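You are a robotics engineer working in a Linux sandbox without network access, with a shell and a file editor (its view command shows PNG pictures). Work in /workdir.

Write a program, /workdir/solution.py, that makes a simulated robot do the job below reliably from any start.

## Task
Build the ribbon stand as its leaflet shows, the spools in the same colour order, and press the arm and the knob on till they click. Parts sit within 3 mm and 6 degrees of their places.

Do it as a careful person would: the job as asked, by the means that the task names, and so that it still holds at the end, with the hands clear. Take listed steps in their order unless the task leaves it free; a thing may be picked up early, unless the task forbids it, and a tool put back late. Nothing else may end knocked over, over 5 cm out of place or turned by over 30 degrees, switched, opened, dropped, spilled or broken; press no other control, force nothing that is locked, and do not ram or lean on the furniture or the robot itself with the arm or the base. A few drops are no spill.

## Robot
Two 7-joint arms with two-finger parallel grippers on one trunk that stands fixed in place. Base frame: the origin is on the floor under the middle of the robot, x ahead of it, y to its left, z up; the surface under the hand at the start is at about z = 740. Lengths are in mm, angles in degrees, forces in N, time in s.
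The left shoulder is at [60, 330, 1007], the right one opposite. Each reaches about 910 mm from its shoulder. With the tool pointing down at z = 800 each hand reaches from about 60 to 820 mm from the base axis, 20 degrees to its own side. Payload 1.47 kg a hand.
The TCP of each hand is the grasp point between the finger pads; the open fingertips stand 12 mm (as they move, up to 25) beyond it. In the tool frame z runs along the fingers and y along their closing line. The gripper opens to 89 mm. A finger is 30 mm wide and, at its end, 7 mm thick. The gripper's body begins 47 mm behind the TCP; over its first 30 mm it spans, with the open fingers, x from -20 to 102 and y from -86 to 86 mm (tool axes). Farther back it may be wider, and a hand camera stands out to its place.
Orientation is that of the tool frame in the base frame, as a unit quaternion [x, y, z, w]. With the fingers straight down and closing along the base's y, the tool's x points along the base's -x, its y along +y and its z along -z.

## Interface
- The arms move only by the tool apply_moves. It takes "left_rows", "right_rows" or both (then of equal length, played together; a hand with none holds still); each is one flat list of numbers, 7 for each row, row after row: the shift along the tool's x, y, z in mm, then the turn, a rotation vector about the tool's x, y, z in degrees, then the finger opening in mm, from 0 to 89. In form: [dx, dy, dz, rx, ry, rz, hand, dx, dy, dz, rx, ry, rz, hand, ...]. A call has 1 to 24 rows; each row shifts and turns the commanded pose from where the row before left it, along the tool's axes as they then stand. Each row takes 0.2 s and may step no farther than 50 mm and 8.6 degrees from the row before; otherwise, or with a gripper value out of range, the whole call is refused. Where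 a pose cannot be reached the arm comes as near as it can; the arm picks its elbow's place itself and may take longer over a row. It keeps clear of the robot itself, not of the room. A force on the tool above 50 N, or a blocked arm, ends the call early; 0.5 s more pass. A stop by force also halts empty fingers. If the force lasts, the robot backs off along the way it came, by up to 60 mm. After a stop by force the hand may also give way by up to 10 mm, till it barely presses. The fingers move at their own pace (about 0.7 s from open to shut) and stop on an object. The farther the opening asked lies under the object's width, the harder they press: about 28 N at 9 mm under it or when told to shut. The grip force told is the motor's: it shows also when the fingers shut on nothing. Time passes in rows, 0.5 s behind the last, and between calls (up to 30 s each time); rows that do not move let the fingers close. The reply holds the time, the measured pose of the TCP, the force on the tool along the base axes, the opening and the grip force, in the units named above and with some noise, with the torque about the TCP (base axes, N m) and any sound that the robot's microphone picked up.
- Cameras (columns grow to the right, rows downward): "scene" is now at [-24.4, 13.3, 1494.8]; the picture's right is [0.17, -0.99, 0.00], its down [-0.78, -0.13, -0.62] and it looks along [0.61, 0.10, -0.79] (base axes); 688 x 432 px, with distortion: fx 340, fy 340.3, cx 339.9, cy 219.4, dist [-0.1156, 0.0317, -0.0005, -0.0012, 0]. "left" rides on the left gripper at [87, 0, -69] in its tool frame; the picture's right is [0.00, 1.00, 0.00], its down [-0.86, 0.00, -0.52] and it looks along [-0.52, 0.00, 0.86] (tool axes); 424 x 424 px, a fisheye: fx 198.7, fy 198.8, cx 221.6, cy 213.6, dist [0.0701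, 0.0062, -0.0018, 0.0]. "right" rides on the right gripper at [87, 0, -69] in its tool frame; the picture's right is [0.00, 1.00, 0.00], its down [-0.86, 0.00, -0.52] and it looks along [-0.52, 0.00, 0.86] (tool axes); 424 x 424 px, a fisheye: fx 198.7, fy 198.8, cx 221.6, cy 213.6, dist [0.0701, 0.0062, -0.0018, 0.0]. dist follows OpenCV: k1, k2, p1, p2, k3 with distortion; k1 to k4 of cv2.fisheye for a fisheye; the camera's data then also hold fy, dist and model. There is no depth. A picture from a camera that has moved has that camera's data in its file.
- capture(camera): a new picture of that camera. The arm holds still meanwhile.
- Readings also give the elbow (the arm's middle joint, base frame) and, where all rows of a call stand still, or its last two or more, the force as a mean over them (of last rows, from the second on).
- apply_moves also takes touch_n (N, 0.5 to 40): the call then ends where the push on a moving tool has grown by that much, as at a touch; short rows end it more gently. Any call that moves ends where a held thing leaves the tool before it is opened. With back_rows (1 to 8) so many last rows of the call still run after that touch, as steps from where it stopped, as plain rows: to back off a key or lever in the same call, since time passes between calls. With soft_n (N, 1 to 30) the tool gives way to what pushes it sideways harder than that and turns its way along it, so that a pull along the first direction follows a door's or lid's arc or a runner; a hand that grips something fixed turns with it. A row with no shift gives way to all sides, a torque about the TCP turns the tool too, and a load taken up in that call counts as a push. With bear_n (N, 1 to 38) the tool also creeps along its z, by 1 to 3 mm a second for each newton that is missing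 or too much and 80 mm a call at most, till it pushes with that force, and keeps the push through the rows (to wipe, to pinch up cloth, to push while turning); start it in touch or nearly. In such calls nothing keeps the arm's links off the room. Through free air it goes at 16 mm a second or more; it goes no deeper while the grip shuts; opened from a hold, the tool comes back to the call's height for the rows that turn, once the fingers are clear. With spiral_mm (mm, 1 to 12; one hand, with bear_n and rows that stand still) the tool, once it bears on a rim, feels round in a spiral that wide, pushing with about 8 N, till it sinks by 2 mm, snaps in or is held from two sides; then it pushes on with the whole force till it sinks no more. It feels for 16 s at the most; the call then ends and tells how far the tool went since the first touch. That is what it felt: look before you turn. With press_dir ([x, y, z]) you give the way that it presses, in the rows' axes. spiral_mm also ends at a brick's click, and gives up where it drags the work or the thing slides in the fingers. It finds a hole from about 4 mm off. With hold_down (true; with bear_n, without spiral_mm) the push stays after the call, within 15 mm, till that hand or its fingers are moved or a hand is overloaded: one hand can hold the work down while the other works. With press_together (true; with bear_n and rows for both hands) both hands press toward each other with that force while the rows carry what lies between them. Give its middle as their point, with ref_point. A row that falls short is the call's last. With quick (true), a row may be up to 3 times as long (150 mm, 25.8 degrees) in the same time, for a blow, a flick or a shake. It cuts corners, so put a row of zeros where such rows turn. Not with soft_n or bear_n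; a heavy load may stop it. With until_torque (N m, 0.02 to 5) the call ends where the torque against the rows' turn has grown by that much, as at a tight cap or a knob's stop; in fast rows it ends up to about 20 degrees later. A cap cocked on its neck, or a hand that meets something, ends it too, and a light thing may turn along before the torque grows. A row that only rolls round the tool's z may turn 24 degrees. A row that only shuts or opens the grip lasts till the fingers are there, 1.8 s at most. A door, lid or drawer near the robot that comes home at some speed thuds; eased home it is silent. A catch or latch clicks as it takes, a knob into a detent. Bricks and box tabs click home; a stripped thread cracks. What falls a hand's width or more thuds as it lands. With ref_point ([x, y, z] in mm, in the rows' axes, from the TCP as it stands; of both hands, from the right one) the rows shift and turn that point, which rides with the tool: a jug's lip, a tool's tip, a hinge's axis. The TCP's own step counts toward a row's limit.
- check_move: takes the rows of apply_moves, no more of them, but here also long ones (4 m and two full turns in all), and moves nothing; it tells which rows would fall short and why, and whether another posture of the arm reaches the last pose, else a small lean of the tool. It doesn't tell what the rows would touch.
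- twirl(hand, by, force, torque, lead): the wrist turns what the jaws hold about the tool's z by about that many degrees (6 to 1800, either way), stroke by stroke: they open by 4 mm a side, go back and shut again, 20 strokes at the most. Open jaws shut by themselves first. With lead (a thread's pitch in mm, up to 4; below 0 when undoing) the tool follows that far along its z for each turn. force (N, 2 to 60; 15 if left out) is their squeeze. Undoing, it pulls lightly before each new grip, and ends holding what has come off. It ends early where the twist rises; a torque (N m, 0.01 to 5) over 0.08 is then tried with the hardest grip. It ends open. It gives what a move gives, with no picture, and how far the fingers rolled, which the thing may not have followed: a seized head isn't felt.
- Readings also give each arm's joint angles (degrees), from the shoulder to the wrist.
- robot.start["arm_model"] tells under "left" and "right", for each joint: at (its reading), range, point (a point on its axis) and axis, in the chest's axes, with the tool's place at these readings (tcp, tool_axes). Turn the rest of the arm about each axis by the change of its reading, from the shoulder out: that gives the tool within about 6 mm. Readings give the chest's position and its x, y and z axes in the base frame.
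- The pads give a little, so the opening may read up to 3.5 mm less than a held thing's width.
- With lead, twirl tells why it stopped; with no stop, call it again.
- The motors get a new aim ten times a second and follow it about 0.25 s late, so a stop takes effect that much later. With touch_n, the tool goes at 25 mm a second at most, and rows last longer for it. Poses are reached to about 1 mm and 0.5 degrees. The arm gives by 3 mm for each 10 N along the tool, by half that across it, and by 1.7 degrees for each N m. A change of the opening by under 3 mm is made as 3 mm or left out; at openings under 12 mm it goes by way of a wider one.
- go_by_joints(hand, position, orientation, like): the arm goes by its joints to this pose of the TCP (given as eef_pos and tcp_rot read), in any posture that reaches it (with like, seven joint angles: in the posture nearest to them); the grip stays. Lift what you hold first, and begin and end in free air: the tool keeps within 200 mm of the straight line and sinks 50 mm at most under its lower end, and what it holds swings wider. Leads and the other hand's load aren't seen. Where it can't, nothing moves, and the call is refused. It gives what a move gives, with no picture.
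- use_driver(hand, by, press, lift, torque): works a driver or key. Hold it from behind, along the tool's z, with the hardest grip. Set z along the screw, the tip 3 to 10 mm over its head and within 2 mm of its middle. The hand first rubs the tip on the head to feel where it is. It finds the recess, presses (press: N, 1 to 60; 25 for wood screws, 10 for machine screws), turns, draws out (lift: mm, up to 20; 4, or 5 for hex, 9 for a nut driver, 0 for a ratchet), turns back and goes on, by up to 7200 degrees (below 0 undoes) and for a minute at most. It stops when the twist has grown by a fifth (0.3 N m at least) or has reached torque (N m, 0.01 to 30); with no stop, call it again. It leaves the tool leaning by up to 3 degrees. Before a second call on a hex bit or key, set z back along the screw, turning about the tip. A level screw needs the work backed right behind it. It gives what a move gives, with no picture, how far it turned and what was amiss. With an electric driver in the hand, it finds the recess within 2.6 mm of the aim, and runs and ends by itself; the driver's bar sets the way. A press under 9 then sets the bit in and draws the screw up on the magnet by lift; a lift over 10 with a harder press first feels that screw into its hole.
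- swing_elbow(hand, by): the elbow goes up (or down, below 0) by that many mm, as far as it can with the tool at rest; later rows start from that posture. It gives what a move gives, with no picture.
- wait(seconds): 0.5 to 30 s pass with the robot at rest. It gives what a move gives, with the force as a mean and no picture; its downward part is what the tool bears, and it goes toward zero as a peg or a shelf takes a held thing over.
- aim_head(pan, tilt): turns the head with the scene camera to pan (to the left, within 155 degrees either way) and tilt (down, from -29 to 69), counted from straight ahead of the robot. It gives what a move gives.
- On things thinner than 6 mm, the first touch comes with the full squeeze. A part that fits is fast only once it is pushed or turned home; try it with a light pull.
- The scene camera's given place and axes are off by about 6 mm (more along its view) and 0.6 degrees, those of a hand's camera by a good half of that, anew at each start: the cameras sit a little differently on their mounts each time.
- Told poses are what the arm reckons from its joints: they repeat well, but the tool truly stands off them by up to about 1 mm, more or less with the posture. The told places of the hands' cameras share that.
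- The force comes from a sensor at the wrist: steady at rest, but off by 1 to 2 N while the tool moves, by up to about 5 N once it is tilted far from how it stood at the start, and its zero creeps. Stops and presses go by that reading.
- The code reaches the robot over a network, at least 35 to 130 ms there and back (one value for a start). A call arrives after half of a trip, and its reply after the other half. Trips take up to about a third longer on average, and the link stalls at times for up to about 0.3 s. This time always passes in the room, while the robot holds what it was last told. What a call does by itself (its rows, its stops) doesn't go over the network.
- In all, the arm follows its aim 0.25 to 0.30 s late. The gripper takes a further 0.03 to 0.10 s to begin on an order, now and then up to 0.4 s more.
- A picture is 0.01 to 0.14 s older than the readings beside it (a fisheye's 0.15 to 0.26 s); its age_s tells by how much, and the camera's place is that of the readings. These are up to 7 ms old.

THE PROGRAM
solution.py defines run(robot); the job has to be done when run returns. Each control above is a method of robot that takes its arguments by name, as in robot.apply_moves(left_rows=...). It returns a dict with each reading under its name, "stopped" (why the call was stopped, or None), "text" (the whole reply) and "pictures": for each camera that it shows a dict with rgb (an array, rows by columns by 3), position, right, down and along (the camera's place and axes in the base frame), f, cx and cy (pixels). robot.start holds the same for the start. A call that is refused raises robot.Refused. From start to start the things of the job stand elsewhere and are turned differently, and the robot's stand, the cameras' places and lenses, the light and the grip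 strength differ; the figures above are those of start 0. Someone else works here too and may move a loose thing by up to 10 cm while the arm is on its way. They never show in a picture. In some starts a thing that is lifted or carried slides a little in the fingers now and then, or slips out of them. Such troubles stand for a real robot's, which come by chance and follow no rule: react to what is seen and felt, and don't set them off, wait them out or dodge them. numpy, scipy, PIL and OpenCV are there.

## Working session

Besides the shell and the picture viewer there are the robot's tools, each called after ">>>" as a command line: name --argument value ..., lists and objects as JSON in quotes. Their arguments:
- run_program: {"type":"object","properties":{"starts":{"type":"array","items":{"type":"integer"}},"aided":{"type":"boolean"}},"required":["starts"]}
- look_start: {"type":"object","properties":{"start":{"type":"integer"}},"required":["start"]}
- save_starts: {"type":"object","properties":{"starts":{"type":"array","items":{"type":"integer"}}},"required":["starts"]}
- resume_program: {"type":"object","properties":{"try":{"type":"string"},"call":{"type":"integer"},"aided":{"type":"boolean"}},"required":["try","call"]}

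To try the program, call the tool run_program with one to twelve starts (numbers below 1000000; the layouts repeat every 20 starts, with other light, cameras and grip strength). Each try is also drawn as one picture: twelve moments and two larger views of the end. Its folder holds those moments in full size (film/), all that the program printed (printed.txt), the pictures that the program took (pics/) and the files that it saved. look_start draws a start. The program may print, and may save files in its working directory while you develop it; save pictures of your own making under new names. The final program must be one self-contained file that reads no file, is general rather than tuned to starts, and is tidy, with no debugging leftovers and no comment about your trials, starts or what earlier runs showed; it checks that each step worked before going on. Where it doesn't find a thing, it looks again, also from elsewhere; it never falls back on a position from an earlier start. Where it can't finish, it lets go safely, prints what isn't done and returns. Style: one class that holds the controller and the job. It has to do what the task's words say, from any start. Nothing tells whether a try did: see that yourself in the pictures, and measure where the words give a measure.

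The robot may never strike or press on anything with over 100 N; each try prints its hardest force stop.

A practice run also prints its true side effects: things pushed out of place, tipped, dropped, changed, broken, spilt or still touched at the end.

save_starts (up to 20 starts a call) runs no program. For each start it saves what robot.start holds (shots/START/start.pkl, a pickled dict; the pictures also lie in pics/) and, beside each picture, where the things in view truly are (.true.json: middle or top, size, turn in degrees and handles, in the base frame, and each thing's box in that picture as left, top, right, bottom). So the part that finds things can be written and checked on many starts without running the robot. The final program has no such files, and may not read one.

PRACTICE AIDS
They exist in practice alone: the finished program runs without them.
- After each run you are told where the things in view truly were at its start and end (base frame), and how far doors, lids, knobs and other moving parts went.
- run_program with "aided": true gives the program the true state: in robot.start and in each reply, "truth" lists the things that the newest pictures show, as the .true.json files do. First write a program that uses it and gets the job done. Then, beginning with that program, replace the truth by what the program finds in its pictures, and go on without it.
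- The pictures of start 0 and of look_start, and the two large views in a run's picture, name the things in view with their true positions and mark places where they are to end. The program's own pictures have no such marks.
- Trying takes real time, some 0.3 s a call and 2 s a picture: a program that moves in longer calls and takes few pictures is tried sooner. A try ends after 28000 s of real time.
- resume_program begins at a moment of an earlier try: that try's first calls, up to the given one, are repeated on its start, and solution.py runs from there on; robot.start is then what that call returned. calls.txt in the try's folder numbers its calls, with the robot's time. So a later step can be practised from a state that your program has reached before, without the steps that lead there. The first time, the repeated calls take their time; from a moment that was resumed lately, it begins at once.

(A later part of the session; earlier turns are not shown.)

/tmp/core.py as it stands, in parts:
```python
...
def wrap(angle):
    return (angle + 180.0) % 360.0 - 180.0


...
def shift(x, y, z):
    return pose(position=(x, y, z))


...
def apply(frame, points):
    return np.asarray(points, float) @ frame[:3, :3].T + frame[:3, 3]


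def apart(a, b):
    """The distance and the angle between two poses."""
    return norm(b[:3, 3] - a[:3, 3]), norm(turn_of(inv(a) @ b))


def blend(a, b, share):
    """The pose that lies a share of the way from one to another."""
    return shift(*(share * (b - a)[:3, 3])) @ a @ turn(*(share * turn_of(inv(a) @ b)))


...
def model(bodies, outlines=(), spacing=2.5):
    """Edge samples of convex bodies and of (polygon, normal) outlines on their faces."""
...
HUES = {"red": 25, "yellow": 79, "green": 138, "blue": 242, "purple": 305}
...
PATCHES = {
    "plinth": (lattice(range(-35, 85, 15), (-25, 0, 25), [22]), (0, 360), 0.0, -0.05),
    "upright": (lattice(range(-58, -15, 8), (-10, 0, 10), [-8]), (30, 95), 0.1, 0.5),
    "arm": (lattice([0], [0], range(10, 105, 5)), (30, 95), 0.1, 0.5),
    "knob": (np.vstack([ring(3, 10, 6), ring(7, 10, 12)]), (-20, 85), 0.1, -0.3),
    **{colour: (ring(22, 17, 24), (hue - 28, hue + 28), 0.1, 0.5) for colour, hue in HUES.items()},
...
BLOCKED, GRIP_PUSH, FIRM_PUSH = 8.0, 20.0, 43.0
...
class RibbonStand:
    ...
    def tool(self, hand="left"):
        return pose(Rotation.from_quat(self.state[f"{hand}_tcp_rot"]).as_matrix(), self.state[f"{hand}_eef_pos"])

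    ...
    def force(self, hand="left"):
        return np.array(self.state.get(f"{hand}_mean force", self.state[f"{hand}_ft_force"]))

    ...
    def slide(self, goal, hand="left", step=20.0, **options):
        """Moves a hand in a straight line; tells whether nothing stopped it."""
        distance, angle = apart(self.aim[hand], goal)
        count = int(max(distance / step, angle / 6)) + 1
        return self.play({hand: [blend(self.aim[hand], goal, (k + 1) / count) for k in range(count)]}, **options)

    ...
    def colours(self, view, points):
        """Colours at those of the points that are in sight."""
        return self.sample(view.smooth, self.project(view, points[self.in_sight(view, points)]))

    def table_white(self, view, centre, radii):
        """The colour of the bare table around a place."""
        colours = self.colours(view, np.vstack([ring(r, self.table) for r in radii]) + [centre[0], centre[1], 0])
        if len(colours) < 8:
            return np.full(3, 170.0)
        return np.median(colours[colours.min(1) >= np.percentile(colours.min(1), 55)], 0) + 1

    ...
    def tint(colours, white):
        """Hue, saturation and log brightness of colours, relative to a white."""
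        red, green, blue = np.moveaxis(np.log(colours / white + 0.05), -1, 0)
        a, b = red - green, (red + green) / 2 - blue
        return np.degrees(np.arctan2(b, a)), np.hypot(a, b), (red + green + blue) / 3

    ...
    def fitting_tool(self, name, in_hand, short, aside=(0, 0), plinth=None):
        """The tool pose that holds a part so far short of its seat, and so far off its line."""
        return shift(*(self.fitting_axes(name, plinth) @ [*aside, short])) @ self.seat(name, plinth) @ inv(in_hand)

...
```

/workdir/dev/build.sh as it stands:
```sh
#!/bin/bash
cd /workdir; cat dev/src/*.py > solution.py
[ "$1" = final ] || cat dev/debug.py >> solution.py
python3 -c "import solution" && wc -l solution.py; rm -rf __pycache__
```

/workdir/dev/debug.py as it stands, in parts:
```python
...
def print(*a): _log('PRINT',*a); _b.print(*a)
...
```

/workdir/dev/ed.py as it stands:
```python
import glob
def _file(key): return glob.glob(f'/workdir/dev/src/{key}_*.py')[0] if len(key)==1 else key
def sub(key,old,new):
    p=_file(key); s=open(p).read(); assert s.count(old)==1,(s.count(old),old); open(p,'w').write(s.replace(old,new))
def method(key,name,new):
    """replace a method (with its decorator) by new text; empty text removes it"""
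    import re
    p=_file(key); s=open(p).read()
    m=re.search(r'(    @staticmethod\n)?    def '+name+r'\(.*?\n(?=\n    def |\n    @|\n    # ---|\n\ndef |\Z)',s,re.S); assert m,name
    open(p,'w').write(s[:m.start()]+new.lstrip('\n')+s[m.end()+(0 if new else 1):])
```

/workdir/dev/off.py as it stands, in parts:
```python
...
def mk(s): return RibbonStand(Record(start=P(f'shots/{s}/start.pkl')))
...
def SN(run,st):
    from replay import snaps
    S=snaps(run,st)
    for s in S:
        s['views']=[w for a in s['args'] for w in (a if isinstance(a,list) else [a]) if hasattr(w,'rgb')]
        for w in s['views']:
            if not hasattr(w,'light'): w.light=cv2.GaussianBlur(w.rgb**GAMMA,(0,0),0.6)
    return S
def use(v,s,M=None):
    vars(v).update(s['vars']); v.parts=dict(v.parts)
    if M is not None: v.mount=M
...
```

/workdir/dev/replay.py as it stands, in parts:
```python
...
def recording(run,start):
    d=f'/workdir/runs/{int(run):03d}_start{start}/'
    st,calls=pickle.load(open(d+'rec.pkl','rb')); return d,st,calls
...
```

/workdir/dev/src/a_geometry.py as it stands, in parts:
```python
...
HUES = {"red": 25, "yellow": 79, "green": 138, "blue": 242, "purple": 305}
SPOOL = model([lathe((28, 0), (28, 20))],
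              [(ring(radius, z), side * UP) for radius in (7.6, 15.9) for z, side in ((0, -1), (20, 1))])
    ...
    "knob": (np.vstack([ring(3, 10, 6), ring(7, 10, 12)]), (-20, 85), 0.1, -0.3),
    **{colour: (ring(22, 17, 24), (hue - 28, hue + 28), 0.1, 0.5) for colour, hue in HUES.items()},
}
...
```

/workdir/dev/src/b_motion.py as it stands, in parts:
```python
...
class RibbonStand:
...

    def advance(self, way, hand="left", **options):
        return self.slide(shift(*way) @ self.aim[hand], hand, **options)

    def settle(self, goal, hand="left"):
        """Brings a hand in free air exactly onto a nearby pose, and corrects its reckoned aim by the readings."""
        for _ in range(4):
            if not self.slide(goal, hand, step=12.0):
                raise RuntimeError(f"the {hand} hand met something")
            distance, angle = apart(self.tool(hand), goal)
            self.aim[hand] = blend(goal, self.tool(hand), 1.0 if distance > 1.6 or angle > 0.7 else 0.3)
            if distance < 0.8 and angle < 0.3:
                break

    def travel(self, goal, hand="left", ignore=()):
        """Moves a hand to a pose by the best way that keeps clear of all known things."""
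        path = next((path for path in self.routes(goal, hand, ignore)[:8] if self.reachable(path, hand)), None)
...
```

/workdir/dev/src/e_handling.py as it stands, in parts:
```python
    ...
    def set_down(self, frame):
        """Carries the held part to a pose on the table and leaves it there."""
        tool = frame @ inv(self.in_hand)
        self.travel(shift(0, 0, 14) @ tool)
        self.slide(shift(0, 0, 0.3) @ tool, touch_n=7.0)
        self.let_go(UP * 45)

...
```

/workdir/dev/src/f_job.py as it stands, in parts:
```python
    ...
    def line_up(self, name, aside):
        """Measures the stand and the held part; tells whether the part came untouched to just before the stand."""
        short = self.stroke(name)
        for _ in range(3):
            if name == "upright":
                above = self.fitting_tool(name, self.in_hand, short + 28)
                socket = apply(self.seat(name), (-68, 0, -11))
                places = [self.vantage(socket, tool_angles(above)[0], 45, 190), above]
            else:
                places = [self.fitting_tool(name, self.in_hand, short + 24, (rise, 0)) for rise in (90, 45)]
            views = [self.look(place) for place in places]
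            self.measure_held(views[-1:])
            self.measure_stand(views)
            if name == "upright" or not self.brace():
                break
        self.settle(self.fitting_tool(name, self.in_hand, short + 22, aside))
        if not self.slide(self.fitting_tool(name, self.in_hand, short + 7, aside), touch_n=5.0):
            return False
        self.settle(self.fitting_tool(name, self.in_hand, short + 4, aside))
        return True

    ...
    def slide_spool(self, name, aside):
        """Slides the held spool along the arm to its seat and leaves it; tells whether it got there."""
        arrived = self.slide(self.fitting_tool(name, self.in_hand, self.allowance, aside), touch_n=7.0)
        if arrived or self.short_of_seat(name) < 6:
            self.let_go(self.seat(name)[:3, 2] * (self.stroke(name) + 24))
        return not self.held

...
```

```bash
cd /workdir && ls runs | tr '\n' ' '; ls /tmp/snap; cat > dev/t11.py <<'E'
exec(open('/workdir/dev/off.py').read())
import collections
for f in sorted(glob.glob('/tmp/snap/*.pkl')):
    run,st=map(int,os.path.basename(f)[:-4].split('_'))
    S=SN(run,st); v=mk(st); D=collections.defaultdict(list)
    for s in S:
        if s['what'] in('measure_stand','relocate') and 'after' in s:
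            use(v,s,s['mount']); v.parts=dict(s['after'])
            for name in HUES:
                if name not in v.parts or name==v.held: continue
                for w in s['views']:
                    patch=apply(v.parts[name],PATCHES[name][0]); white=v.table_white(w,patch.mean(0),(36,50,70,100))
                    if s['what']=='relocate' and s['args'][0]==name: k='face'
                    elif s['what']=='measure_stand' and name in v.done[-1:]: k='on'
                    else: continue
                    h,sa,l=v.tint(v.colours(w,patch),white)
                    D[name,k]+=list(wrap(h[sa>.1]-HUES[name])+HUES[name])
    print(run,st,' | '.join(f"{k[0][0]}{k[1][0]} {np.percentile(D[k],[10,50,90]).round().astype(int)}" for k in sorted(D) if D[k]))
E
python3 dev/t11.py
```

```text
002_start1 003_start1 004_start1 005_start1 006_start1 007_start1 008_start1 009_start1 010_start1 011_start1 012_start1 013_start0 013_start11 013_start12 013_start15 013_start16 013_start17 013_start4 013_start7 014_start3 015_start0 015_start1 015_start11 015_start12 015_start2 015_start7 016_start0 016_start11 016_start12 016_start2 017_start11 018_start11 019_start11 020_start11 021_start1 021_start11 021_start2 021_start4 022_start2 16_0.pkl
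16_11.pkl
16_12.pkl
16_2.pkl
22_2.pkl
16 0 bf [243 244 244] | bo [239 241 297] | gf [141 143 144] | go [149 167 239] | pf [308 310 312] | po [284 294 296] | rf [16 17 18] | ro [ 0 15 86] | yf [88 88 89] | yo [ 82  89 162]
16 11 
16 12 bf [239 240 241] | bo [238 241 307] | gf [141 167 170] | go [151 175 239] | pf [296 309 311] | po [286 295 302] | rf [14 15 16] | ro [-43  16  66] | yf [79 80 81] | yo [ 81  88 136]
16 2 
22 2 gf [139 140 141] | rf [16 17 18] | ro [18 58 86] | yf [80 80 80] | yo [ 89  97 191]
```

```bash
cd /workdir && python3 - <<'E'
import sys; sys.path.insert(0,'dev')
from ed import *
sub('a','''SPOOL = model(''','''HUE_LIMITS = (-15, 52, 110, 205, 272, 340)
SPOOL = model(''')
sub('a','''(hue - 28, hue + 28), 0.1, 0.5) for colour, hue in HUES.items()}''','''HUE_LIMITS[k:k + 2], 0.1, 0.5) for k, colour in enumerate(HUES)}''')
E
dev/L 22 2 | awk '$1>=40 && $1<=225' | cut -c1-200
```

```text
 45 travel l [582.6,367.2,870.2]/[60,-5] [-51,27,51,109,-20,57,69] 0.02
 58 travel l [588.6,436.6,838.3]/[-100,45] [-57,52,44,84,5,78,-121] 0.16
 60 mount [-0.03,-1.29,-3.24] [-0.3,-0.28,0.21] 739.87 ['red','yellow','green','blue','purple'] plinth err[0.8,0,-0.1]t0 upright err[0.8,0.1,-0.1]t0 red err[0.3,0.1,-0.1]t0 yellow err[-0.3,-0.1,-0.1]t
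 60 == build plinth t 79.20
 60 move_part plinth . t 79.20
 70 travel l [651.2,36.1,847.9]/[41,15] [40,41,-12,81,-8,54,76] 0.18
 72 relocate plinth moved 0.62 sup 0.81 plinth err[0.5,-0.3,-0.2]t0
 74 ! apply_moves stopped in row 2 (left hand): the force on the tool changed by as much as was asked; the commanded pose now lies on the row's line None [651.1,35.4,795.9] 32.10
 78 travel l [650.9,35.7,847.8]/[41,15] [40,41,-12,81,-8,54,76] 0.02
 80 relocate plinth moved 48.54 sup 0.12 plinth err[4.3,2.4,-0.1]t0
 86 travel l [617.1,17,844.9]/[46,0] [33,40,-6,81,5,60,72] 0.03
 88 relocate plinth moved 12.73 sup 0.46 plinth err[0.9,-0,-0.2]t0
 91 travel l [610,11,844.8]/[43,0] [34,40,-5,81,4,60,71] 0.02
 93 relocate plinth moved 0.08 sup 0.75 plinth err[0.9,-0.1,-0.2]t0
 103 picked plinth (-90,0,0) 3.30 w 17.60 sup 0.60 0.63 [-2.05,-86.04,35.82] plinth err[-0.8,-0.7,-1.3]t0
 104 set_down [609.8,89.3,739]/[-90,180] t 127.00
 108 travel l [611.9,3.2,788.8]/[-0,-0] [28,45,3,81,-3,54,33] 0.02
 117 travel l [583.9,88.2,878.3]/[0,15] [28,18,-1,114,-11,35,35] 0.02
 119 relocate plinth moved 2.63 sup 0.84 plinth err[0.6,-0.3,-0.2]t0
 119 == build upright t 141.10
 119 unbrace t 141.10
 119 move_part upright . t 141.10
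 124 travel l [606.8,254,835.8]/[3,0] [10,24,-2,108,1,48,10] 0.02
 126 relocate upright moved 0.34 sup 0.75 upright err[0.7,-0.2,-0.2]t0
 135 picked upright (0,0,0) 3.25 w 44.00 sup 0.78 0.78 [35.02,-0.11,4.82] upright err[-1,0.4,-0.6]t0
 136 set_down [573,276.2,761]/[-137,-180] t 159.10
 142 travel l [547.6,252.1,779.8]/[43,0] [19,22,-10,123,6,36,48] 0.03
 143 ! apply_moves stopped in row 1 (left hand): the force on the tool changed by as much as was asked; the commanded pose now lies on the row's line None [548,252,780.1] 44.00
 149 travel l [573.5,276.2,848.7]/[43,-22] [6,29,-8,97,19,72,33] 0.02
 151 relocate upright moved 24.91 sup 0.14 upright err[0.8,-0.3,-0.2]t0
 154 travel l [588.9,289.4,839.7]/[43,-22] [5,32,-8,93,19,73,32] 0.02
 156 relocate upright moved 0.18 sup 0.78 upright err[0.7,-0.2,-0.2]t0
 165 picked upright (0,-22,30) 1.05 w 44.00 sup 0.71 0.67 [2.54,-0.16,7.68] upright err[-0.8,0.5,-0.1]t0
 176 travel l [611.6,208,876]/[-90,45] [-13,27,12,104,46,61,-120] 0.18
 185 travel l [612.9,42.6,884.3]/[-90,68] [-9,37,23,102,70,59,-130] 0.17
 187 held [-0.69,0.09,-0.26] [0.02,0.19,-0.06] sup 0.79 w 44.00 upright err[1,0.2,-1.6]t90
 187 stand sup 0.83 moved [0.11,-0.32,0.11] lean -90.00 plinth err[0.7,-0.6,-0.1]t0
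 200 feed True [0,-0.11] 13.91 [-0.9,0.4,0]
 208 feed True [0,-0.11] 0.52 [-0.7,0.5,0]
 219 travel l [605.2,19.1,920.8]/[20,5] [44,32,-17,84,6,63,46] 0.18
 221 stand sup 0.83 moved [-0.3,0.13,-0.06] lean -90.00 plinth err[0.4,-0.5,-0.2]t0
 221 inspect upright short -0.02 sup [0.64,0.49] allow 0.00 upright err[-0.1,0.5,-0.2]t90
 221 == build arm t 246.10
```

```bash
cd /workdir && dev/C 22 2 132 151; python3 - <<'E'
import sys; sys.path.insert(0,'dev')
from replay import *
d,st,calls=recording(22,2)
for i in (71,79,134,150):
    print(i+1,[ (t['name'],t['centre'],t.get('yaw',t.get('turn'))) for t in calls[i][2].get('truth',[]) if 'upright' in t['name'] or 'plinth' in t['name']])
E
```

```text
132 apply 1 155.7 [607.0,254.1,766.0] F [-0.1,0.3,0.0] M [-0.04,-0.06,-0.01] w 44.0  
133 wait 1 156.8 [607.1,254.1,766.0] F [-0.6,0.4,0.4] M [-0.03,0.01,0.01] w 44.0  
134 wait 1 157.8 [607.0,254.1,766.0] F [0.0,0.3,0.1] M [-0.04,-0.06,-0.01] w 44.0  
135 pic 158
136 apply 3 159.1 [606.4,254.2,780.4] F [-0.2,0.2,-0.4] M [-0.03,-0.03,0.0] w 44.0  
138 apply 5 161.3 [581.4,253.1,780.2] F [-0.4,0.0,0.7] M [-0.07,0.05,0.03] w 44.0  
139 apply 5 162.9 [547.4,252.5,780.0] F [-0.1,0.5,-0.4] M [-0.08,0.0,0.01] w 44.0  
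140 apply 1 163.7 [547.6,252.4,780.0] F [-0.1,0.4,0.0] M [-0.06,-0.02,0.0] w 44.0  
141 apply 1 164.5 [547.6,252.4,780.0] F [0.0,0.4,0.0] M [-0.07,0.01,0.02] w 44.0  
142 apply 1 165.3 [547.8,252.3,780.1] F [-1.0,0.6,2.1] M [-0.18,0.07,-0.04] w 44.0  
143 apply 1 166.4 [548.0,252.0,780.1] F [-0.7,0.4,1.0] M [-0.02,-0.07,0.03] w 44.0 stopped in row 1 (left hand): the force on the tool changed by as much 
144 apply 1 167.4 [547.4,251.5,779.9] F [-0.2,0.4,0.4] M [-0.04,-0.03,0.01] w 57.2  
145 apply 3 168.6 [547.1,252.0,825.0] F [-0.1,0.3,0.1] M [-0.06,-0.01,0.0] w 57.2  
146 apply 1 169.6 [547.6,252.0,824.8] F [-0.3,0.2,0.0] M [-0.02,-0.04,0.0] w 62.1  
148 apply 7 171.7 [573.6,275.9,848.4] F [-0.2,0.3,0.1] M [-0.05,-0.03,0.01] w 62.1  
149 apply 1 172.5 [573.6,275.8,848.6] F [-0.5,0.3,0.2] M [-0.05,-0.07,0.03] w 62.1  
150 wait 1 173.6 [573.6,275.8,848.6] F [-0.6,0.3,0.1] M [-0.04,-0.08,0.02] w 62.1  
151 pic 175
72 [('ribbon stand plinth', [598.0, 104.0, 754.0], 131.0), ('ribbon stand upright', [609.0, 254.0, 751.0], -177.0)]
80 [('ribbon stand plinth', [551.0, 74.0, 754.0], 133.0), ('ribbon stand upright', [609.0, 254.0, 751.0], -177.0)]
135 [('ribbon stand plinth', [612.0, 89.0, 754.0], 90.0), ('ribbon stand upright', [610.0, 254.0, 751.0], -177.0)]
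151 [('ribbon stand plinth', [612.0, 89.0, 754.0], 90.0), ('ribbon stand upright', [564.0, 267.0, 751.0], -137.0)]
```

```bash
cd /workdir && python3 - <<'E'
import sys; sys.path.insert(0,'dev')
from ed import *
method('b','settle','''
    def settle(self, goal, hand="left"):
        """Brings a hand in free air exactly onto a nearby pose, and corrects its reckoned aim by the readings."""
        at_rest = self.force(hand)
        for _ in range(4):
            if not self.slide(goal, hand, step=12.0) or norm(self.force(hand) - at_rest) > BLOCKED:
                raise RuntimeError(f"the {hand} hand met something")
            distance, angle = apart(self.tool(hand), goal)
            self.aim[hand] = blend(goal, self.tool(hand), 1.0 if distance > 1.6 or angle > 0.7 else 0.3)
            if distance < 0.8 and angle < 0.3:
                break
''')
sub('b','''    def advance(self''','''    def approach(self, goal, touch):
        """Moves the held part to a tool pose unless it touches; a mere jolt in the fingers does not count."""
        return any(self.slide(goal, touch_n=touch) for _ in range(2))

    def advance(self''')
sub('e','self.slide(shift(0, 0, 0.3) @ tool, touch_n=7.0)','self.approach(shift(0, 0, 0.3) @ tool, 7.0)')
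sub('f','self.slide(self.fitting_tool(name, self.in_hand, short + 7, aside), touch_n=5.0)','self.approach(self.fitting_tool(name, self.in_hand, short + 7, aside), 5.0)')
sub('f','self.slide(self.fitting_tool(name, self.in_hand, self.allowance, aside), touch_n=7.0)','self.approach(self.fitting_tool(name, self.in_hand, self.allowance, aside), 7.0)')
E
bash dev/build.sh
```

```text
1489 solution.py
```

>>> run_program --starts '[0,1,4,5,6,7,8,11]' --aided true

```text
start 0: the program ran to its end; ended at 1536 s after 1243 calls; force stops 0; side effects: ribbon knob on the floor; picture: runs/023_start0/film.png
truly, at the start (base frame, mm): ribbon stand plinth middle [594.0, -102.0, 754.0], turned -91.0 degrees; ribbon stand upright middle [621.0, 134.0, 751.0], turned -179.0 degrees; satin ribbon spool middle [484.0, 297.0, 750.0], turned -110.0 degrees; satin ribbon spool middle [594.0, 271.0, 750.0], turned 149.0 degrees; satin ribbon spool middle [537.0, 398.0, 750.0], turned 175.0 degrees; satin ribbon spool middle [495.0, 170.0, 750.0], turned 141.0 degrees; satin ribbon spool middle [634.0, 395.0, 750.0], turned 135.0 degrees; ribbon stand arm middle [423.0, 19.0, 760.0], turned 15.0 degrees; ribbon stand knob middle [719.0, 362.0, 750.0], turned 77.0 degrees; dowel rest middle [425.0, 13.0, 750.0], turned -75.0 degrees; pressure cup middle [482.0, -255.0, 747.0], turned -90.0 degrees; waxer thumb nut middle [482.0, -335.0, 747.0], turned -90.0 degrees
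truly, at the end (base frame, mm): ribbon stand plinth middle [585.0, -33.0, 754.0], turned 80.0 degrees; ribbon stand upright middle [573.0, -96.0, 803.0], turned -100.0 degrees; satin ribbon spool middle [578.0, -69.0, 834.0], turned 63.0 degrees; satin ribbon spool middle [582.0, -48.0, 833.0], turned 170.0 degrees; satin ribbon spool middle [585.0, -28.0, 832.0], turned -7.0 degrees; satin ribbon spool middle [589.0, -8.0, 832.0], turned -9.0 degrees; satin ribbon spool middle [593.0, 12.0, 831.0], turned -1.0 degrees; ribbon stand arm middle [585.0, -33.0, 834.0], turned -154.0 degrees; worn wax ring middle [482.0, -415.0, 748.0], turned -90.0 degrees; waxer thumb nut middle [482.0, -335.0, 747.0], turned -90.0 degrees; pressure cup middle [482.0, -255.0, 747.0], turned -90.0 degrees; scrap tray middle [492.0, -545.0, 753.0], turned -90.0 degrees; new wax ring middle [592.0, -485.0, 748.0], turned -90.0 degrees
Trouble: the green slipped out of the fingers.
Trouble: the knob slipped out of the fingers.
Trouble: the knob slipped out of the fingers.
Trouble: the knob is no longer where it was.
Trouble: the knob is not on the stand.
Trouble: the knob is not on the stand.
Trouble: the knob is not on the stand.
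Trouble: the knob is no longer where it was.
Trouble: the knob is not on the stand.
Trouble: the knob is no longer where it was.
Trouble: the knob is no longer where it was.
Trouble: the knob is not on the stand.
Not done: knob.
done ['plinth', 'upright', 'arm', 'red', 'yellow', 'green', 'blue', 'purple'] calls 1243 cpu 141

start 1: the program ran to its end; ended at 829 s after 732 calls; force stops 0; side effects: none; picture: runs/023_start1/film.png
truly, at the start (base frame, mm): ribbon stand plinth middle [534.0, 88.0, 754.0], turned -87.0 degrees; ribbon stand upright middle [497.0, 229.0, 751.0], turned 178.0 degrees; satin ribbon spool middle [409.0, 445.0, 750.0], turned 59.0 degrees; satin ribbon spool middle [531.0, 353.0, 750.0], turned 35.0 degrees; satin ribbon spool middle [508.0, 455.0, 750.0], turned 94.0 degrees; satin ribbon spool middle [321.0, 213.0, 750.0], turned 91.0 degrees; satin ribbon spool middle [379.0, 340.0, 750.0], turned 40.0 degrees; ribbon stand arm middle [315.0, 84.0, 760.0], turned -1.0 degrees; ribbon stand knob middle [382.0, 118.0, 750.0], turned 57.0 degrees; dowel rest middle [316.0, 78.0, 750.0], turned -90.0 degrees; ribbon stand leaflet middle [715.0, 227.0, 873.0], turned -92.0 degrees; pressure cup middle [382.0, -155.0, 747.0], turned -90.0 degrees; waxer thumb nut middle [382.0, -235.0, 747.0], turned -90.0 degrees
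truly, at the end (base frame, mm): ribbon stand plinth middle [522.0, 76.0, 754.0], turned 90.0 degrees; ribbon stand upright middle [522.0, 12.0, 803.0], turned -90.0 degrees; satin ribbon spool middle [522.0, 40.0, 834.0], turned -3.0 degrees; satin ribbon spool middle [523.0, 61.0, 833.0], turned -2.0 degrees; satin ribbon spool middle [521.0, 81.0, 832.0], turned -160.0 degrees; satin ribbon spool middle [522.0, 101.0, 832.0], turned 12.0 degrees; satin ribbon spool middle [522.0, 121.0, 831.0], turned -3.0 degrees; ribbon stand knob middle [521.0, 145.0, 832.0], turned 172.0 degrees; scrap tray middle [392.0, -445.0, 753.0], turned -90.0 degrees; worn wax ring middle [382.0, -315.0, 748.0], turned -90.0 degrees; new wax ring middle [492.0, -385.0, 748.0], turned -90.0 degrees; waxer thumb nut middle [382.0, -235.0, 747.0], turned -90.0 degrees; ribbon stand leaflet middle [715.0, 227.0, 873.0], turned -92.0 degrees; pressure cup middle [382.0, -155.0, 747.0], turned -90.0 degrees; yarn waxer leaflet middle [721.0, -295.0, 873.0], turned -90.0 degrees; dowel rest middle [315.0, 78.0, 750.0], turned -90.0 degrees
The ribbon stand is built.
done ['plinth', 'upright', 'arm', 'red', 'yellow', 'green', 'blue', 'purple', 'knob'] calls 732 cpu 40

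start 4: the program ran to its end; ended at 553 s after 388 calls; force stops 0; side effects: none; picture: runs/023_start4/film.png
truly, at the start (base frame, mm): ribbon stand plinth middle [605.0, -89.0, 754.0], turned 172.0 degrees; ribbon stand upright middle [640.0, 61.0, 751.0], turned -42.0 degrees; satin ribbon spool middle [540.0, 331.0, 750.0], turned -87.0 degrees; satin ribbon spool middle [640.0, 319.0, 750.0], turned -143.0 degrees; satin ribbon spool middle [510.0, 55.0, 750.0], turned 22.0 degrees; satin ribbon spool middle [477.0, 179.0, 750.0], turned 117.0 degrees; satin ribbon spool middle [428.0, 323.0, 750.0], turned -42.0 degrees; ribbon stand arm middle [437.0, -86.0, 760.0], turned -9.0 degrees; ribbon stand knob middle [559.0, 225.0, 750.0], turned -54.0 degrees; dowel rest middle [437.0, -93.0, 750.0], turned -99.0 degrees; pressure cup middle [482.0, -255.0, 747.0], turned -90.0 degrees; waxer thumb nut middle [482.0, -335.0, 747.0], turned -90.0 degrees
truly, at the end (base frame, mm): ribbon stand plinth middle [605.0, -89.0, 754.0], turned 172.0 degrees; ribbon stand upright middle [640.0, 61.0, 751.0], turned -42.0 degrees; satin ribbon spool middle [540.0, 331.0, 750.0], turned -87.0 degrees; satin ribbon spool middle [640.0, 319.0, 750.0], turned -143.0 degrees; satin ribbon spool middle [510.0, 55.0, 750.0], turned 22.0 degrees; satin ribbon spool middle [477.0, 179.0, 750.0], turned 117.0 degrees; satin ribbon spool middle [428.0, 323.0, 750.0], turned -42.0 degrees; ribbon stand arm middle [437.0, -86.0, 760.0], turned -9.0 degrees; ribbon stand knob middle [559.0, 225.0, 750.0], turned -54.0 degrees; worn wax ring middle [482.0, -415.0, 748.0], turned -90.0 degrees; waxer thumb nut middle [482.0, -335.0, 747.0], turned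 -90.0 degrees; pressure cup middle [482.0, -255.0, 747.0], turned -90.0 degrees; scrap tray middle [492.0, -545.0, 753.0], turned -90.0 degrees; new wax ring middle [592.0, -485.0, 748.0], turned -90.0 degrees; dowel rest middle [437.0, -93.0, 750.0], turned -99.0 degrees
Trouble: there is no way to move the plinth.
Trouble: there is no way to move the plinth.
Trouble: there is no way to move the plinth.
Trouble: there is no way to move the plinth.
Trouble: there is no way to move the plinth.
Trouble: there is no way to move the plinth.
Trouble: there is no way to move the plinth.
Trouble: there is no way to move the plinth.
Trouble: there is no way to move the plinth.
Trouble: there is no way to move the plinth.
Trouble: there is no way to move the plinth.
Trouble: there is no way to move the plinth.
Not done: plinth, upright, arm, red, yellow, green, blue, purple, knob.
done [] calls 388 cpu 188

start 5: the program ran to its end; ended at 1191 s after 1088 calls; force stops 0; side effects: none; picture: runs/023_start5/film.png
truly, at the start (base frame, mm): ribbon stand plinth middle [535.0, -4.0, 754.0], turned -79.0 degrees; ribbon stand upright middle [482.0, 223.0, 751.0], turned 69.0 degrees; satin ribbon spool middle [607.0, 217.0, 750.0], turned -166.0 degrees; satin ribbon spool middle [399.0, 387.0, 750.0], turned -59.0 degrees; satin ribbon spool middle [539.0, 332.0, 750.0], turned -7.0 degrees; satin ribbon spool middle [420.0, 492.0, 750.0], turned 136.0 degrees; satin ribbon spool middle [638.0, 479.0, 750.0], turned 11.0 degrees; ribbon stand arm middle [396.0, 86.0, 760.0], turned -5.0 degrees; ribbon stand knob middle [375.0, 250.0, 750.0], turned -62.0 degrees; dowel rest middle [396.0, 80.0, 750.0], turned -95.0 degrees; pressure cup middle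 [432.0, -155.0, 747.0], turned -90.0 degrees; waxer thumb nut middle [432.0, -235.0, 747.0], turned -90.0 degrees; ribbon stand leaflet middle [768.0, 190.0, 873.0], turned -89.0 degrees; worn wax ring middle [432.0, -315.0, 748.0], turned -90.0 degrees; yarn waxer leaflet middle [771.0, -295.0, 873.0], turned -90.0 degrees
truly, at the end (base frame, mm): ribbon stand plinth middle [562.0, 46.0, 754.0], turned 90.0 degrees; ribbon stand upright middle [564.0, -18.0, 804.0], turned -134.0 degrees; satin ribbon spool middle [564.0, 9.0, 834.0], turned 1.0 degrees; satin ribbon spool middle [564.0, 29.0, 834.0], turned 3.0 degrees; satin ribbon spool middle [564.0, 49.0, 833.0], turned 0.0 degrees; satin ribbon spool middle [564.0, 69.0, 832.0], turned -172.0 degrees; satin ribbon spool middle [564.0, 89.0, 832.0], turned -172.0 degrees; ribbon stand arm middle [564.0, 46.0, 835.0], turned -170.0 degrees; ribbon stand knob middle [564.0, 115.0, 832.0], turned 1.0 degrees; scrap tray middle [442.0, -445.0, 753.0], turned -90.0 degrees; worn wax ring middle [432.0, -315.0, 748.0], turned -90.0 degrees; new wax ring middle [542.0, -385.0, 748.0], turned -90.0 degrees; waxer thumb nut middle [432.0, -235.0, 747.0], turned -90.0 degrees; pressure cup middle [432.0, -155.0, 747.0], turned -90.0 degrees; dowel rest middle [396.0, 80.0, 750.0], turned -95.0 degrees; ribbon stand leaflet middle [768.0, 190.0, 873.0], turned -89.0 degrees
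Trouble: the knob does not go on.
The ribbon stand is built.
done ['plinth', 'upright', 'arm', 'red', 'yellow', 'green', 'blue', 'purple', 'knob'] calls 1088 cpu 61

start 6: the program ran to its end; ended at 3756 s after 3406 calls; force stops 0; side effects: none; picture: runs/023_start6/film.png
truly, at the start (base frame, mm): ribbon stand plinth middle [586.0, -22.0, 754.0], turned 81.0 degrees; ribbon stand upright middle [578.0, 140.0, 751.0], turned -16.0 degrees; satin ribbon spool middle [557.0, 423.0, 750.0], turned 139.0 degrees; satin ribbon spool middle [672.0, 335.0, 750.0], turned -68.0 degrees; satin ribbon spool middle [686.0, 436.0, 750.0], turned 22.0 degrees; satin ribbon spool middle [393.0, 264.0, 750.0], turned 75.0 degrees; satin ribbon spool middle [666.0, 239.0, 750.0], turned -98.0 degrees; ribbon stand arm middle [461.0, 57.0, 760.0], turned -19.0 degrees; ribbon stand knob middle [692.0, 57.0, 750.0], turned -152.0 degrees; dowel rest middle [460.0, 51.0, 750.0], turned -109.0 degrees; pressure cup middle [482.0, -205.0, 747.0], turned -90.0 degrees; waxer thumb nut middle [482.0, -285.0, 747.0], turned -90.0 degrees; worn wax ring middle [482.0, -365.0, 748.0], turned -90.0 degrees
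truly, at the end (base frame, mm): ribbon stand plinth middle [589.0, -1.0, 754.0], turned 82.0 degrees; ribbon stand upright middle [580.0, -66.0, 803.0], turned -110.0 degrees; satin ribbon spool middle [557.0, 423.0, 750.0], turned 139.0 degrees; satin ribbon spool middle [672.0, 335.0, 750.0], turned -68.0 degrees; satin ribbon spool middle [686.0, 436.0, 750.0], turned 22.0 degrees; satin ribbon spool middle [393.0, 264.0, 750.0], turned 75.0 degrees; satin ribbon spool middle [666.0, 239.0, 750.0], turned -98.0 degrees; ribbon stand arm middle [464.0, 53.0, 760.0], turned 164.0 degrees; ribbon stand knob middle [692.0, 57.0, 750.0], turned -152.0 degrees; worn wax ring middle [482.0, -365.0, 748.0], turned -90.0 degrees; scrap tray middle [492.0, -495.0, 753.0], turned -90.0 degrees; waxer thumb nut middle [482.0, -285.0, 747.0], turned -90.0 degrees; new wax ring middle [592.0, -435.0, 748.0], turned -90.0 degrees; pressure cup middle [482.0, -205.0, 747.0], turned -90.0 degrees; dowel rest middle [463.0, 50.0, 750.0], turned -107.0 degrees
Trouble: the upright slipped out of the fingers.
Trouble: the upright slipped out of the fingers.
Trouble: the arm does not go on.
Trouble: the arm does not go on.
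Trouble: the arm does not go on.
Trouble: the arm does not go on.
Trouble: the arm does not go on.
Trouble: the arm does not go on.
Trouble: the arm does not go on.
Trouble: the arm does not go on.
Trouble: the arm does not go on.
Trouble: the arm does not go on.
Not done: arm, red, yellow, green, blue, purple, knob.
done ['plinth', 'upright'] calls 3406 cpu 236

start 7: the program ran to its end; ended at 893 s after 790 calls; force stops 0; side effects: none; picture: runs/023_start7/film.png
truly, at the start (base frame, mm): ribbon stand plinth middle [518.0, 35.0, 754.0], turned -97.0 degrees; ribbon stand upright middle [530.0, 279.0, 751.0], turned -155.0 degrees; satin ribbon spool middle [426.0, 280.0, 750.0], turned 91.0 degrees; satin ribbon spool middle [557.0, 387.0, 750.0], turned 118.0 degrees; satin ribbon spool middle [391.0, 447.0, 750.0], turned -165.0 degrees; satin ribbon spool middle [295.0, 328.0, 750.0], turned 45.0 degrees; satin ribbon spool middle [343.0, 540.0, 750.0], turned -10.0 degrees; ribbon stand arm middle [369.0, 128.0, 760.0], turned -18.0 degrees; ribbon stand knob middle [522.0, 170.0, 750.0], turned 68.0 degrees; dowel rest middle [369.0, 122.0, 750.0], turned -108.0 degrees; pressure cup middle [382.0, -105.0, 747.0], turned -90.0 degrees; waxer thumb nut middle [382.0, -185.0, 747.0], turned -90.0 degrees; ribbon stand leaflet middle [725.0, 266.0, 873.0], turned -88.0 degrees; worn wax ring middle [382.0, -265.0, 748.0], turned -90.0 degrees; yarn waxer leaflet middle [721.0, -245.0, 873.0], turned -90.0 degrees; new wax ring middle [492.0, -335.0, 748.0], turned -90.0 degrees
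truly, at the end (base frame, mm): ribbon stand plinth middle [550.0, 45.0, 754.0], turned 91.0 degrees; ribbon stand upright middle [550.0, -19.0, 803.0], turned -89.0 degrees; satin ribbon spool middle [550.0, 9.0, 834.0], turned -177.0 degrees; satin ribbon spool middle [550.0, 31.0, 833.0], turned 29.0 degrees; satin ribbon spool middle [550.0, 51.0, 832.0], turned -180.0 degrees; satin ribbon spool middle [549.0, 71.0, 832.0], turned -1.0 degrees; satin ribbon spool middle [549.0, 91.0, 831.0], turned 1.0 degrees; ribbon stand arm middle [550.0, 45.0, 834.0], turned -161.0 degrees; ribbon stand knob middle [549.0, 114.0, 832.0], turned 177.0 degrees; scrap tray middle [392.0, -395.0, 753.0], turned -90.0 degrees; new wax ring middle [492.0, -335.0, 748.0], turned -90.0 degrees; worn wax ring middle [382.0, -265.0, 748.0], turned -90.0 degrees; ribbon stand leaflet middle [725.0, 266.0, 873.0], turned -88.0 degrees; waxer thumb nut middle [382.0, -185.0, 747.0], turned -90.0 degrees; dowel rest middle [369.0, 122.0, 750.0], turned -108.0 degrees; pressure cup middle [382.0, -105.0, 747.0], turned -90.0 degrees
The ribbon stand is built.
done ['plinth', 'upright', 'arm', 'red', 'yellow', 'green', 'blue', 'purple', 'knob'] calls 790 cpu 45

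start 8: the program ran to its end; ended at 544 s after 389 calls; force stops 0; side effects: none; picture: runs/023_start8/film.png
truly, at the start (base frame, mm): ribbon stand plinth middle [609.0, -50.0, 754.0], turned 128.0 degrees; ribbon stand upright middle [599.0, 108.0, 751.0], turned 164.0 degrees; satin ribbon spool middle [499.0, 378.0, 750.0], turned -61.0 degrees; satin ribbon spool middle [465.0, 193.0, 750.0], turned -67.0 degrees; satin ribbon spool middle [663.0, 309.0, 750.0], turned -84.0 degrees; satin ribbon spool middle [636.0, 393.0, 750.0], turned 164.0 degrees; satin ribbon spool middle [399.0, 311.0, 750.0], turned 53.0 degrees; ribbon stand arm middle [447.0, 38.0, 760.0], turned -28.0 degrees; ribbon stand knob middle [578.0, 314.0, 750.0], turned -48.0 degrees; dowel rest middle [445.0, 32.0, 750.0], turned -118.0 degrees; pressure cup middle [482.0, -205.0, 747.0], turned -90.0 degrees; waxer thumb nut middle [482.0, -285.0, 747.0], turned -90.0 degrees
truly, at the end (base frame, mm): ribbon stand plinth middle [609.0, -50.0, 754.0], turned 128.0 degrees; ribbon stand upright middle [599.0, 108.0, 751.0], turned 164.0 degrees; satin ribbon spool middle [499.0, 378.0, 750.0], turned -61.0 degrees; satin ribbon spool middle [465.0, 193.0, 750.0], turned -67.0 degrees; satin ribbon spool middle [663.0, 309.0, 750.0], turned -84.0 degrees; satin ribbon spool middle [636.0, 393.0, 750.0], turned 164.0 degrees; satin ribbon spool middle [399.0, 311.0, 750.0], turned 53.0 degrees; ribbon stand arm middle [447.0, 38.0, 760.0], turned -28.0 degrees; ribbon stand knob middle [578.0, 314.0, 750.0], turned -48.0 degrees; worn wax ring middle [482.0, -365.0, 748.0], turned -90.0 degrees; scrap tray middle [492.0, -495.0, 753.0], turned -90.0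 degrees; waxer thumb nut middle [482.0, -285.0, 747.0], turned -90.0 degrees; new wax ring middle [592.0, -435.0, 748.0], turned -90.0 degrees; pressure cup middle [482.0, -205.0, 747.0], turned -90.0 degrees; dowel rest middle [445.0, 32.0, 750.0], turned -118.0 degrees
Trouble: there is no way to move the plinth.
Trouble: there is no way to move the plinth.
Trouble: there is no way to move the plinth.
Trouble: there is no way to move the plinth.
Trouble: there is no way to move the plinth.
Trouble: there is no way to move the plinth.
Trouble: there is no way to move the plinth.
Trouble: there is no way to move the plinth.
Trouble: there is no way to move the plinth.
Trouble: there is no way to move the plinth.
Trouble: there is no way to move the plinth.
Trouble: there is no way to move the plinth.
Not done: plinth, upright, arm, red, yellow, green, blue, purple, knob.
done [] calls 389 cpu 190

start 11: the program ran to its end; ended at 836 s after 712 calls; force stops 0; side effects: none; picture: runs/023_start11/film.png
truly, at the start (base frame, mm): ribbon stand plinth middle [665.0, 38.0, 754.0], turned 61.0 degrees; ribbon stand upright middle [682.0, 244.0, 751.0], turned 126.0 degrees; satin ribbon spool middle [596.0, 454.0, 750.0], turned -48.0 degrees; satin ribbon spool middle [483.0, 455.0, 750.0], turned -82.0 degrees; satin ribbon spool middle [792.0, 454.0, 750.0], turned 174.0 degrees; satin ribbon spool middle [476.0, 330.0, 750.0], turned 118.0 degrees; satin ribbon spool middle [570.0, 274.0, 750.0], turned -72.0 degrees; ribbon stand arm middle [528.0, 26.0, 760.0], turned 7.0 degrees; ribbon stand knob middle [493.0, 170.0, 750.0], turned -14.0 degrees; dowel rest middle [530.0, 20.0, 750.0], turned -83.0 degrees; pressure cup middle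 [532.0, -155.0, 747.0], turned -90.0 degrees; waxer thumb nut middle [532.0, -235.0, 747.0], turned -90.0 degrees; worn wax ring middle [532.0, -315.0, 748.0], turned -90.0 degrees; ribbon stand leaflet middle [871.0, 185.0, 873.0], turned -90.0 degrees
truly, at the end (base frame, mm): ribbon stand plinth middle [666.0, 57.0, 754.0], turned 90.0 degrees; ribbon stand upright middle [666.0, -7.0, 803.0], turned -94.0 degrees; satin ribbon spool middle [666.0, 20.0, 834.0], turned 3.0 degrees; satin ribbon spool middle [666.0, 41.0, 833.0], turned 11.0 degrees; satin ribbon spool middle [666.0, 61.0, 832.0], turned 3.0 degrees; satin ribbon spool middle [666.0, 81.0, 832.0], turned 2.0 degrees; satin ribbon spool middle [667.0, 104.0, 831.0], turned 2.0 degrees; ribbon stand knob middle [666.0, 126.0, 832.0], turned -179.0 degrees; scrap tray middle [542.0, -445.0, 753.0], turned -90.0 degrees; worn wax ring middle [532.0, -315.0, 748.0], turned -90.0 degrees; waxer thumb nut middle [532.0, -235.0, 747.0], turned -90.0 degrees; new wax ring middle [642.0, -385.0, 748.0], turned -90.0 degrees; pressure cup middle [532.0, -155.0, 747.0], turned -90.0 degrees
The ribbon stand is built.
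done ['plinth', 'upright', 'arm', 'red', 'yellow', 'green', 'blue', 'purple', 'knob'] calls 712 cpu 39
```

```bash
cd /workdir
dev/L 23 0 | grep -B4 -A1 'slipped' | cut -c1-200; echo; dev/L 23 6 | grep -B4 'slipped' | cut -c1-200
```

```text
 482 travel l [532.4,402.7,837.9]/[-50,49] [-26,12,1,134,75,49,-135] 0.17
 484 relocate green moved 0.87 sup 0.85 green err[-1.2,0.2,-0.1]t0
 493 picked green (-50,49,0) 1.01 w 54.10 sup 0.84 0.80 [-16.12,0.57,23.82] green err[-1.1,-1.2,0.1]t0
 496 ! apply_moves stopped in row 6 (left hand): the held thing left the tool; the commanded pose is now the measured one None [530.9,403.1,893.3] 0.00
 496 PRINT Trouble: the green slipped out of the fingers.
 496 withdraw t 595.30
--
 759 travel l [713.7,369.5,840]/[-60,49] [-47,47,40,95,32,39,-103] 0.18
 761 relocate knob moved 0.44 sup 0.83 knob err[-1.1,0.1,-0.1]t0
 771 picked knob (-60,49,0) 0.55 w 25.50 sup 0.52 0.68 [-16.88,0.42,27.71] knob err[-1.2,-1,-0.4]t0
 777 ! apply_moves stopped in row 7 (left hand): the held thing left the tool; the commanded pose is now the measured one thud [657,222.9,930.5] 0.00
 777 PRINT Trouble: the knob slipped out of the fingers.
 777 withdraw t 928.90
--
 854 travel l [682.5,112.6,840]/[-70,49] [-31,48,50,104,28,21,-93] 0.16
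 856 relocate knob moved 1.08 sup 0.85 knob err[-1.3,0.3,0.7]t0
 868 picked knob (-70,49,0) 0.75 w 26.00 sup 0.45 0.43 [-15.79,0.37,26.48] knob err[-1.1,-0.7,0.8]t0
 875 ! apply_moves stopped in row 4 (left hand): the held thing left the tool; the commanded pose is now the measured one thud [565.5,152.6,928.7] 0.00
 875 PRINT Trouble: the knob slipped out of the fingers.
 875 withdraw t 1048.10

 101 travel l [581.5,203.8,839.9]/[84,-22] [21,23,-16,111,36,53,66] 0.02
 103 relocate upright moved 0.47 sup 0.77 upright err[-0.8,0.1,-0]t0
 112 picked upright (0,-22,30) 1.10 w 43.90 sup 0.82 0.80 [3.16,-0.28,8.01] upright err[-0.8,-0.6,-0.3]t0
 113 ! apply_moves stopped in row 3 (left hand): the held thing left the tool; the commanded pose is now the measured one None [581.9,203.4,805.2] 5.20
 113 PRINT Trouble: the upright slipped out of the fingers.
--
 148 travel l [581.7,205.2,839.9]/[84,-22] [10,22,-4,112,31,51,69] 0.19
 150 relocate upright moved 0.97 sup 0.77 upright err[-0.4,0.6,-0]t0
 159 picked upright (0,-22,30) 1.10 w 43.90 sup 0.82 0.80 [1.65,-0.17,8.1] upright err[-0.5,-0.3,-0.6]t0
 162 ! apply_moves stopped in row 8 (left hand): the held thing left the tool; the commanded pose is now the measured one None [582,201.3,876.5] 0.00
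 162 PRINT Trouble: the upright slipped out of the fingers.
```

```bash
cd /workdir && cat > dev/T <<'E'
#!/usr/bin/env python3
"""T run start name [first last]: truth changes of a thing"""
import sys; sys.path.insert(0,'/workdir/dev')
import numpy as np
from replay import recording
d,st,calls=recording(int(sys.argv[1]),int(sys.argv[2])); a,b=map(int,sys.argv[4:6]) if len(sys.argv)>4 else (0,10**6); seen=[]
for i,(n,k,r) in enumerate(calls):
    if n!='capture' or i+1>b: continue
    for t in r.get('truth',[]):
        if sys.argv[3] in t['name'] and not any(np.abs(np.r_[t['centre'],t['tilt']]-s).max()<2.5 for s in seen):
            seen.append(np.r_[t['centre'],t['tilt']])
            if i+1>=a: print(i+1,*np.round(t['centre']).astype(int),'yaw',t['yaw'],'tilt',t['tilt'])
E
chmod +x dev/T; dev/T 23 0 knob; echo; dev/T 23 6 upright 0 500
```

```text
15 719 362 750 yaw 77.0 tilt 0
800 716 105 750 yaw -52.0 tilt 0
856 687 105 750 yaw -52.0 tilt 0
891 -147 -1098 13 yaw -46.0 tilt 90

15 578 140 751 yaw -16.0 tilt 0
98 579 171 751 yaw -96.0 tilt 0
178 511 217 751 yaw -74.0 tilt 180
226 470 -128 818 yaw 21.0 tilt 180
234 576 -84 852 yaw -60.0 tilt 90
264 576 -87 803 yaw -134.0 tilt 90
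322 576 -84 803 yaw -99.0 tilt 88
```

```bash
cd /workdir
ls dev; grep -l "place_plinth\|sites" dev/*.py; cat dev/layouts.py | head -40; for f in $(grep -l "sites" dev/t*.py); do echo "## $f"; cat $f; done
```

```text
C
L
T
build.sh
colours.py
debug.py
ed.py
exp.py
layouts.py
lib0.py
lib1.py
mkexp.py
off.py
replay.py
show.py
src
t1.py
t10.py
t11.py
t2.py
t3.py
t4.py
t5.py
t6.py
t7.py
t8.py
t9.py
util.py
import json,glob,numpy as np,cv2
from PIL import Image
def things(s):
    out={}
    for f in glob.glob(f'/workdir/shots/{s}/pics/*.true.json'):
        j=json.load(open(f)); j=j if isinstance(j,list) else j.get('things',j)
        for t in j: out[(t['name'],tuple(t['centre']))]=t
    return list(out.values())
if __name__=='__main__':
    ims=[]
    k=0.33
    for s in range(20):
        im=np.full((270,380,3),255,np.uint8)
        P=lambda x,y:(int((620-y)*k),int((1000-x)*k))
        for x in range(200,1000,100): cv2.line(im,P(x,620),P(x,-600),(225,225,225))
        for y in range(-500,700,100): cv2.line(im,P(200,y),P(1000,y),(225,225,225) if y else (150,150,150))
        for t in things(s):
            c=t['centre'];sz=t['size'];a=np.radians(t['yaw']);n=t['name']
            if 'arm' in n: continue
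            col=(150,80,0) if 'plinth' in n else (230,150,0) if 'upright' in n or 'rest' in n else (0,0,255) if 'spool' in n else (255,0,0) if 'stand knob' in n else (120,120,120)
            if 'spool' in n or 'knob' in n: cv2.circle(im,P(*c[:2]),int(sz[0]/2*k),col,1);continue
            R=np.array([[np.cos(a),-np.sin(a)],[np.sin(a),np.cos(a)]])
            pts=[P(*(R@np.array([i*sz[0]/2,j*sz[1]/2])+c[:2])) for i,j in((1,1),(1,-1),(-1,-1),(-1,1))]
            cv2.polylines(im,[np.array(pts)],True,col,1)
            if 'plinth' in n: cv2.circle(im,P(*(R@[-65,0]+c[:2])),3,col,-1)
            if 'upright' in n: cv2.circle(im,P(*(R@[-33,0]+c[:2])),2,(0,0,0),-1)
        cv2.putText(im,str(s),(3,16),0,.6,(0,0,0),2); cv2.rectangle(im,(0,0),(379,269),(0,0,0)); ims.append(im)
    import sys; sys.path.insert(0,'/workdir/dev'); from util import grid
    grid(ims,4,'/workdir/v/layouts.png')
```

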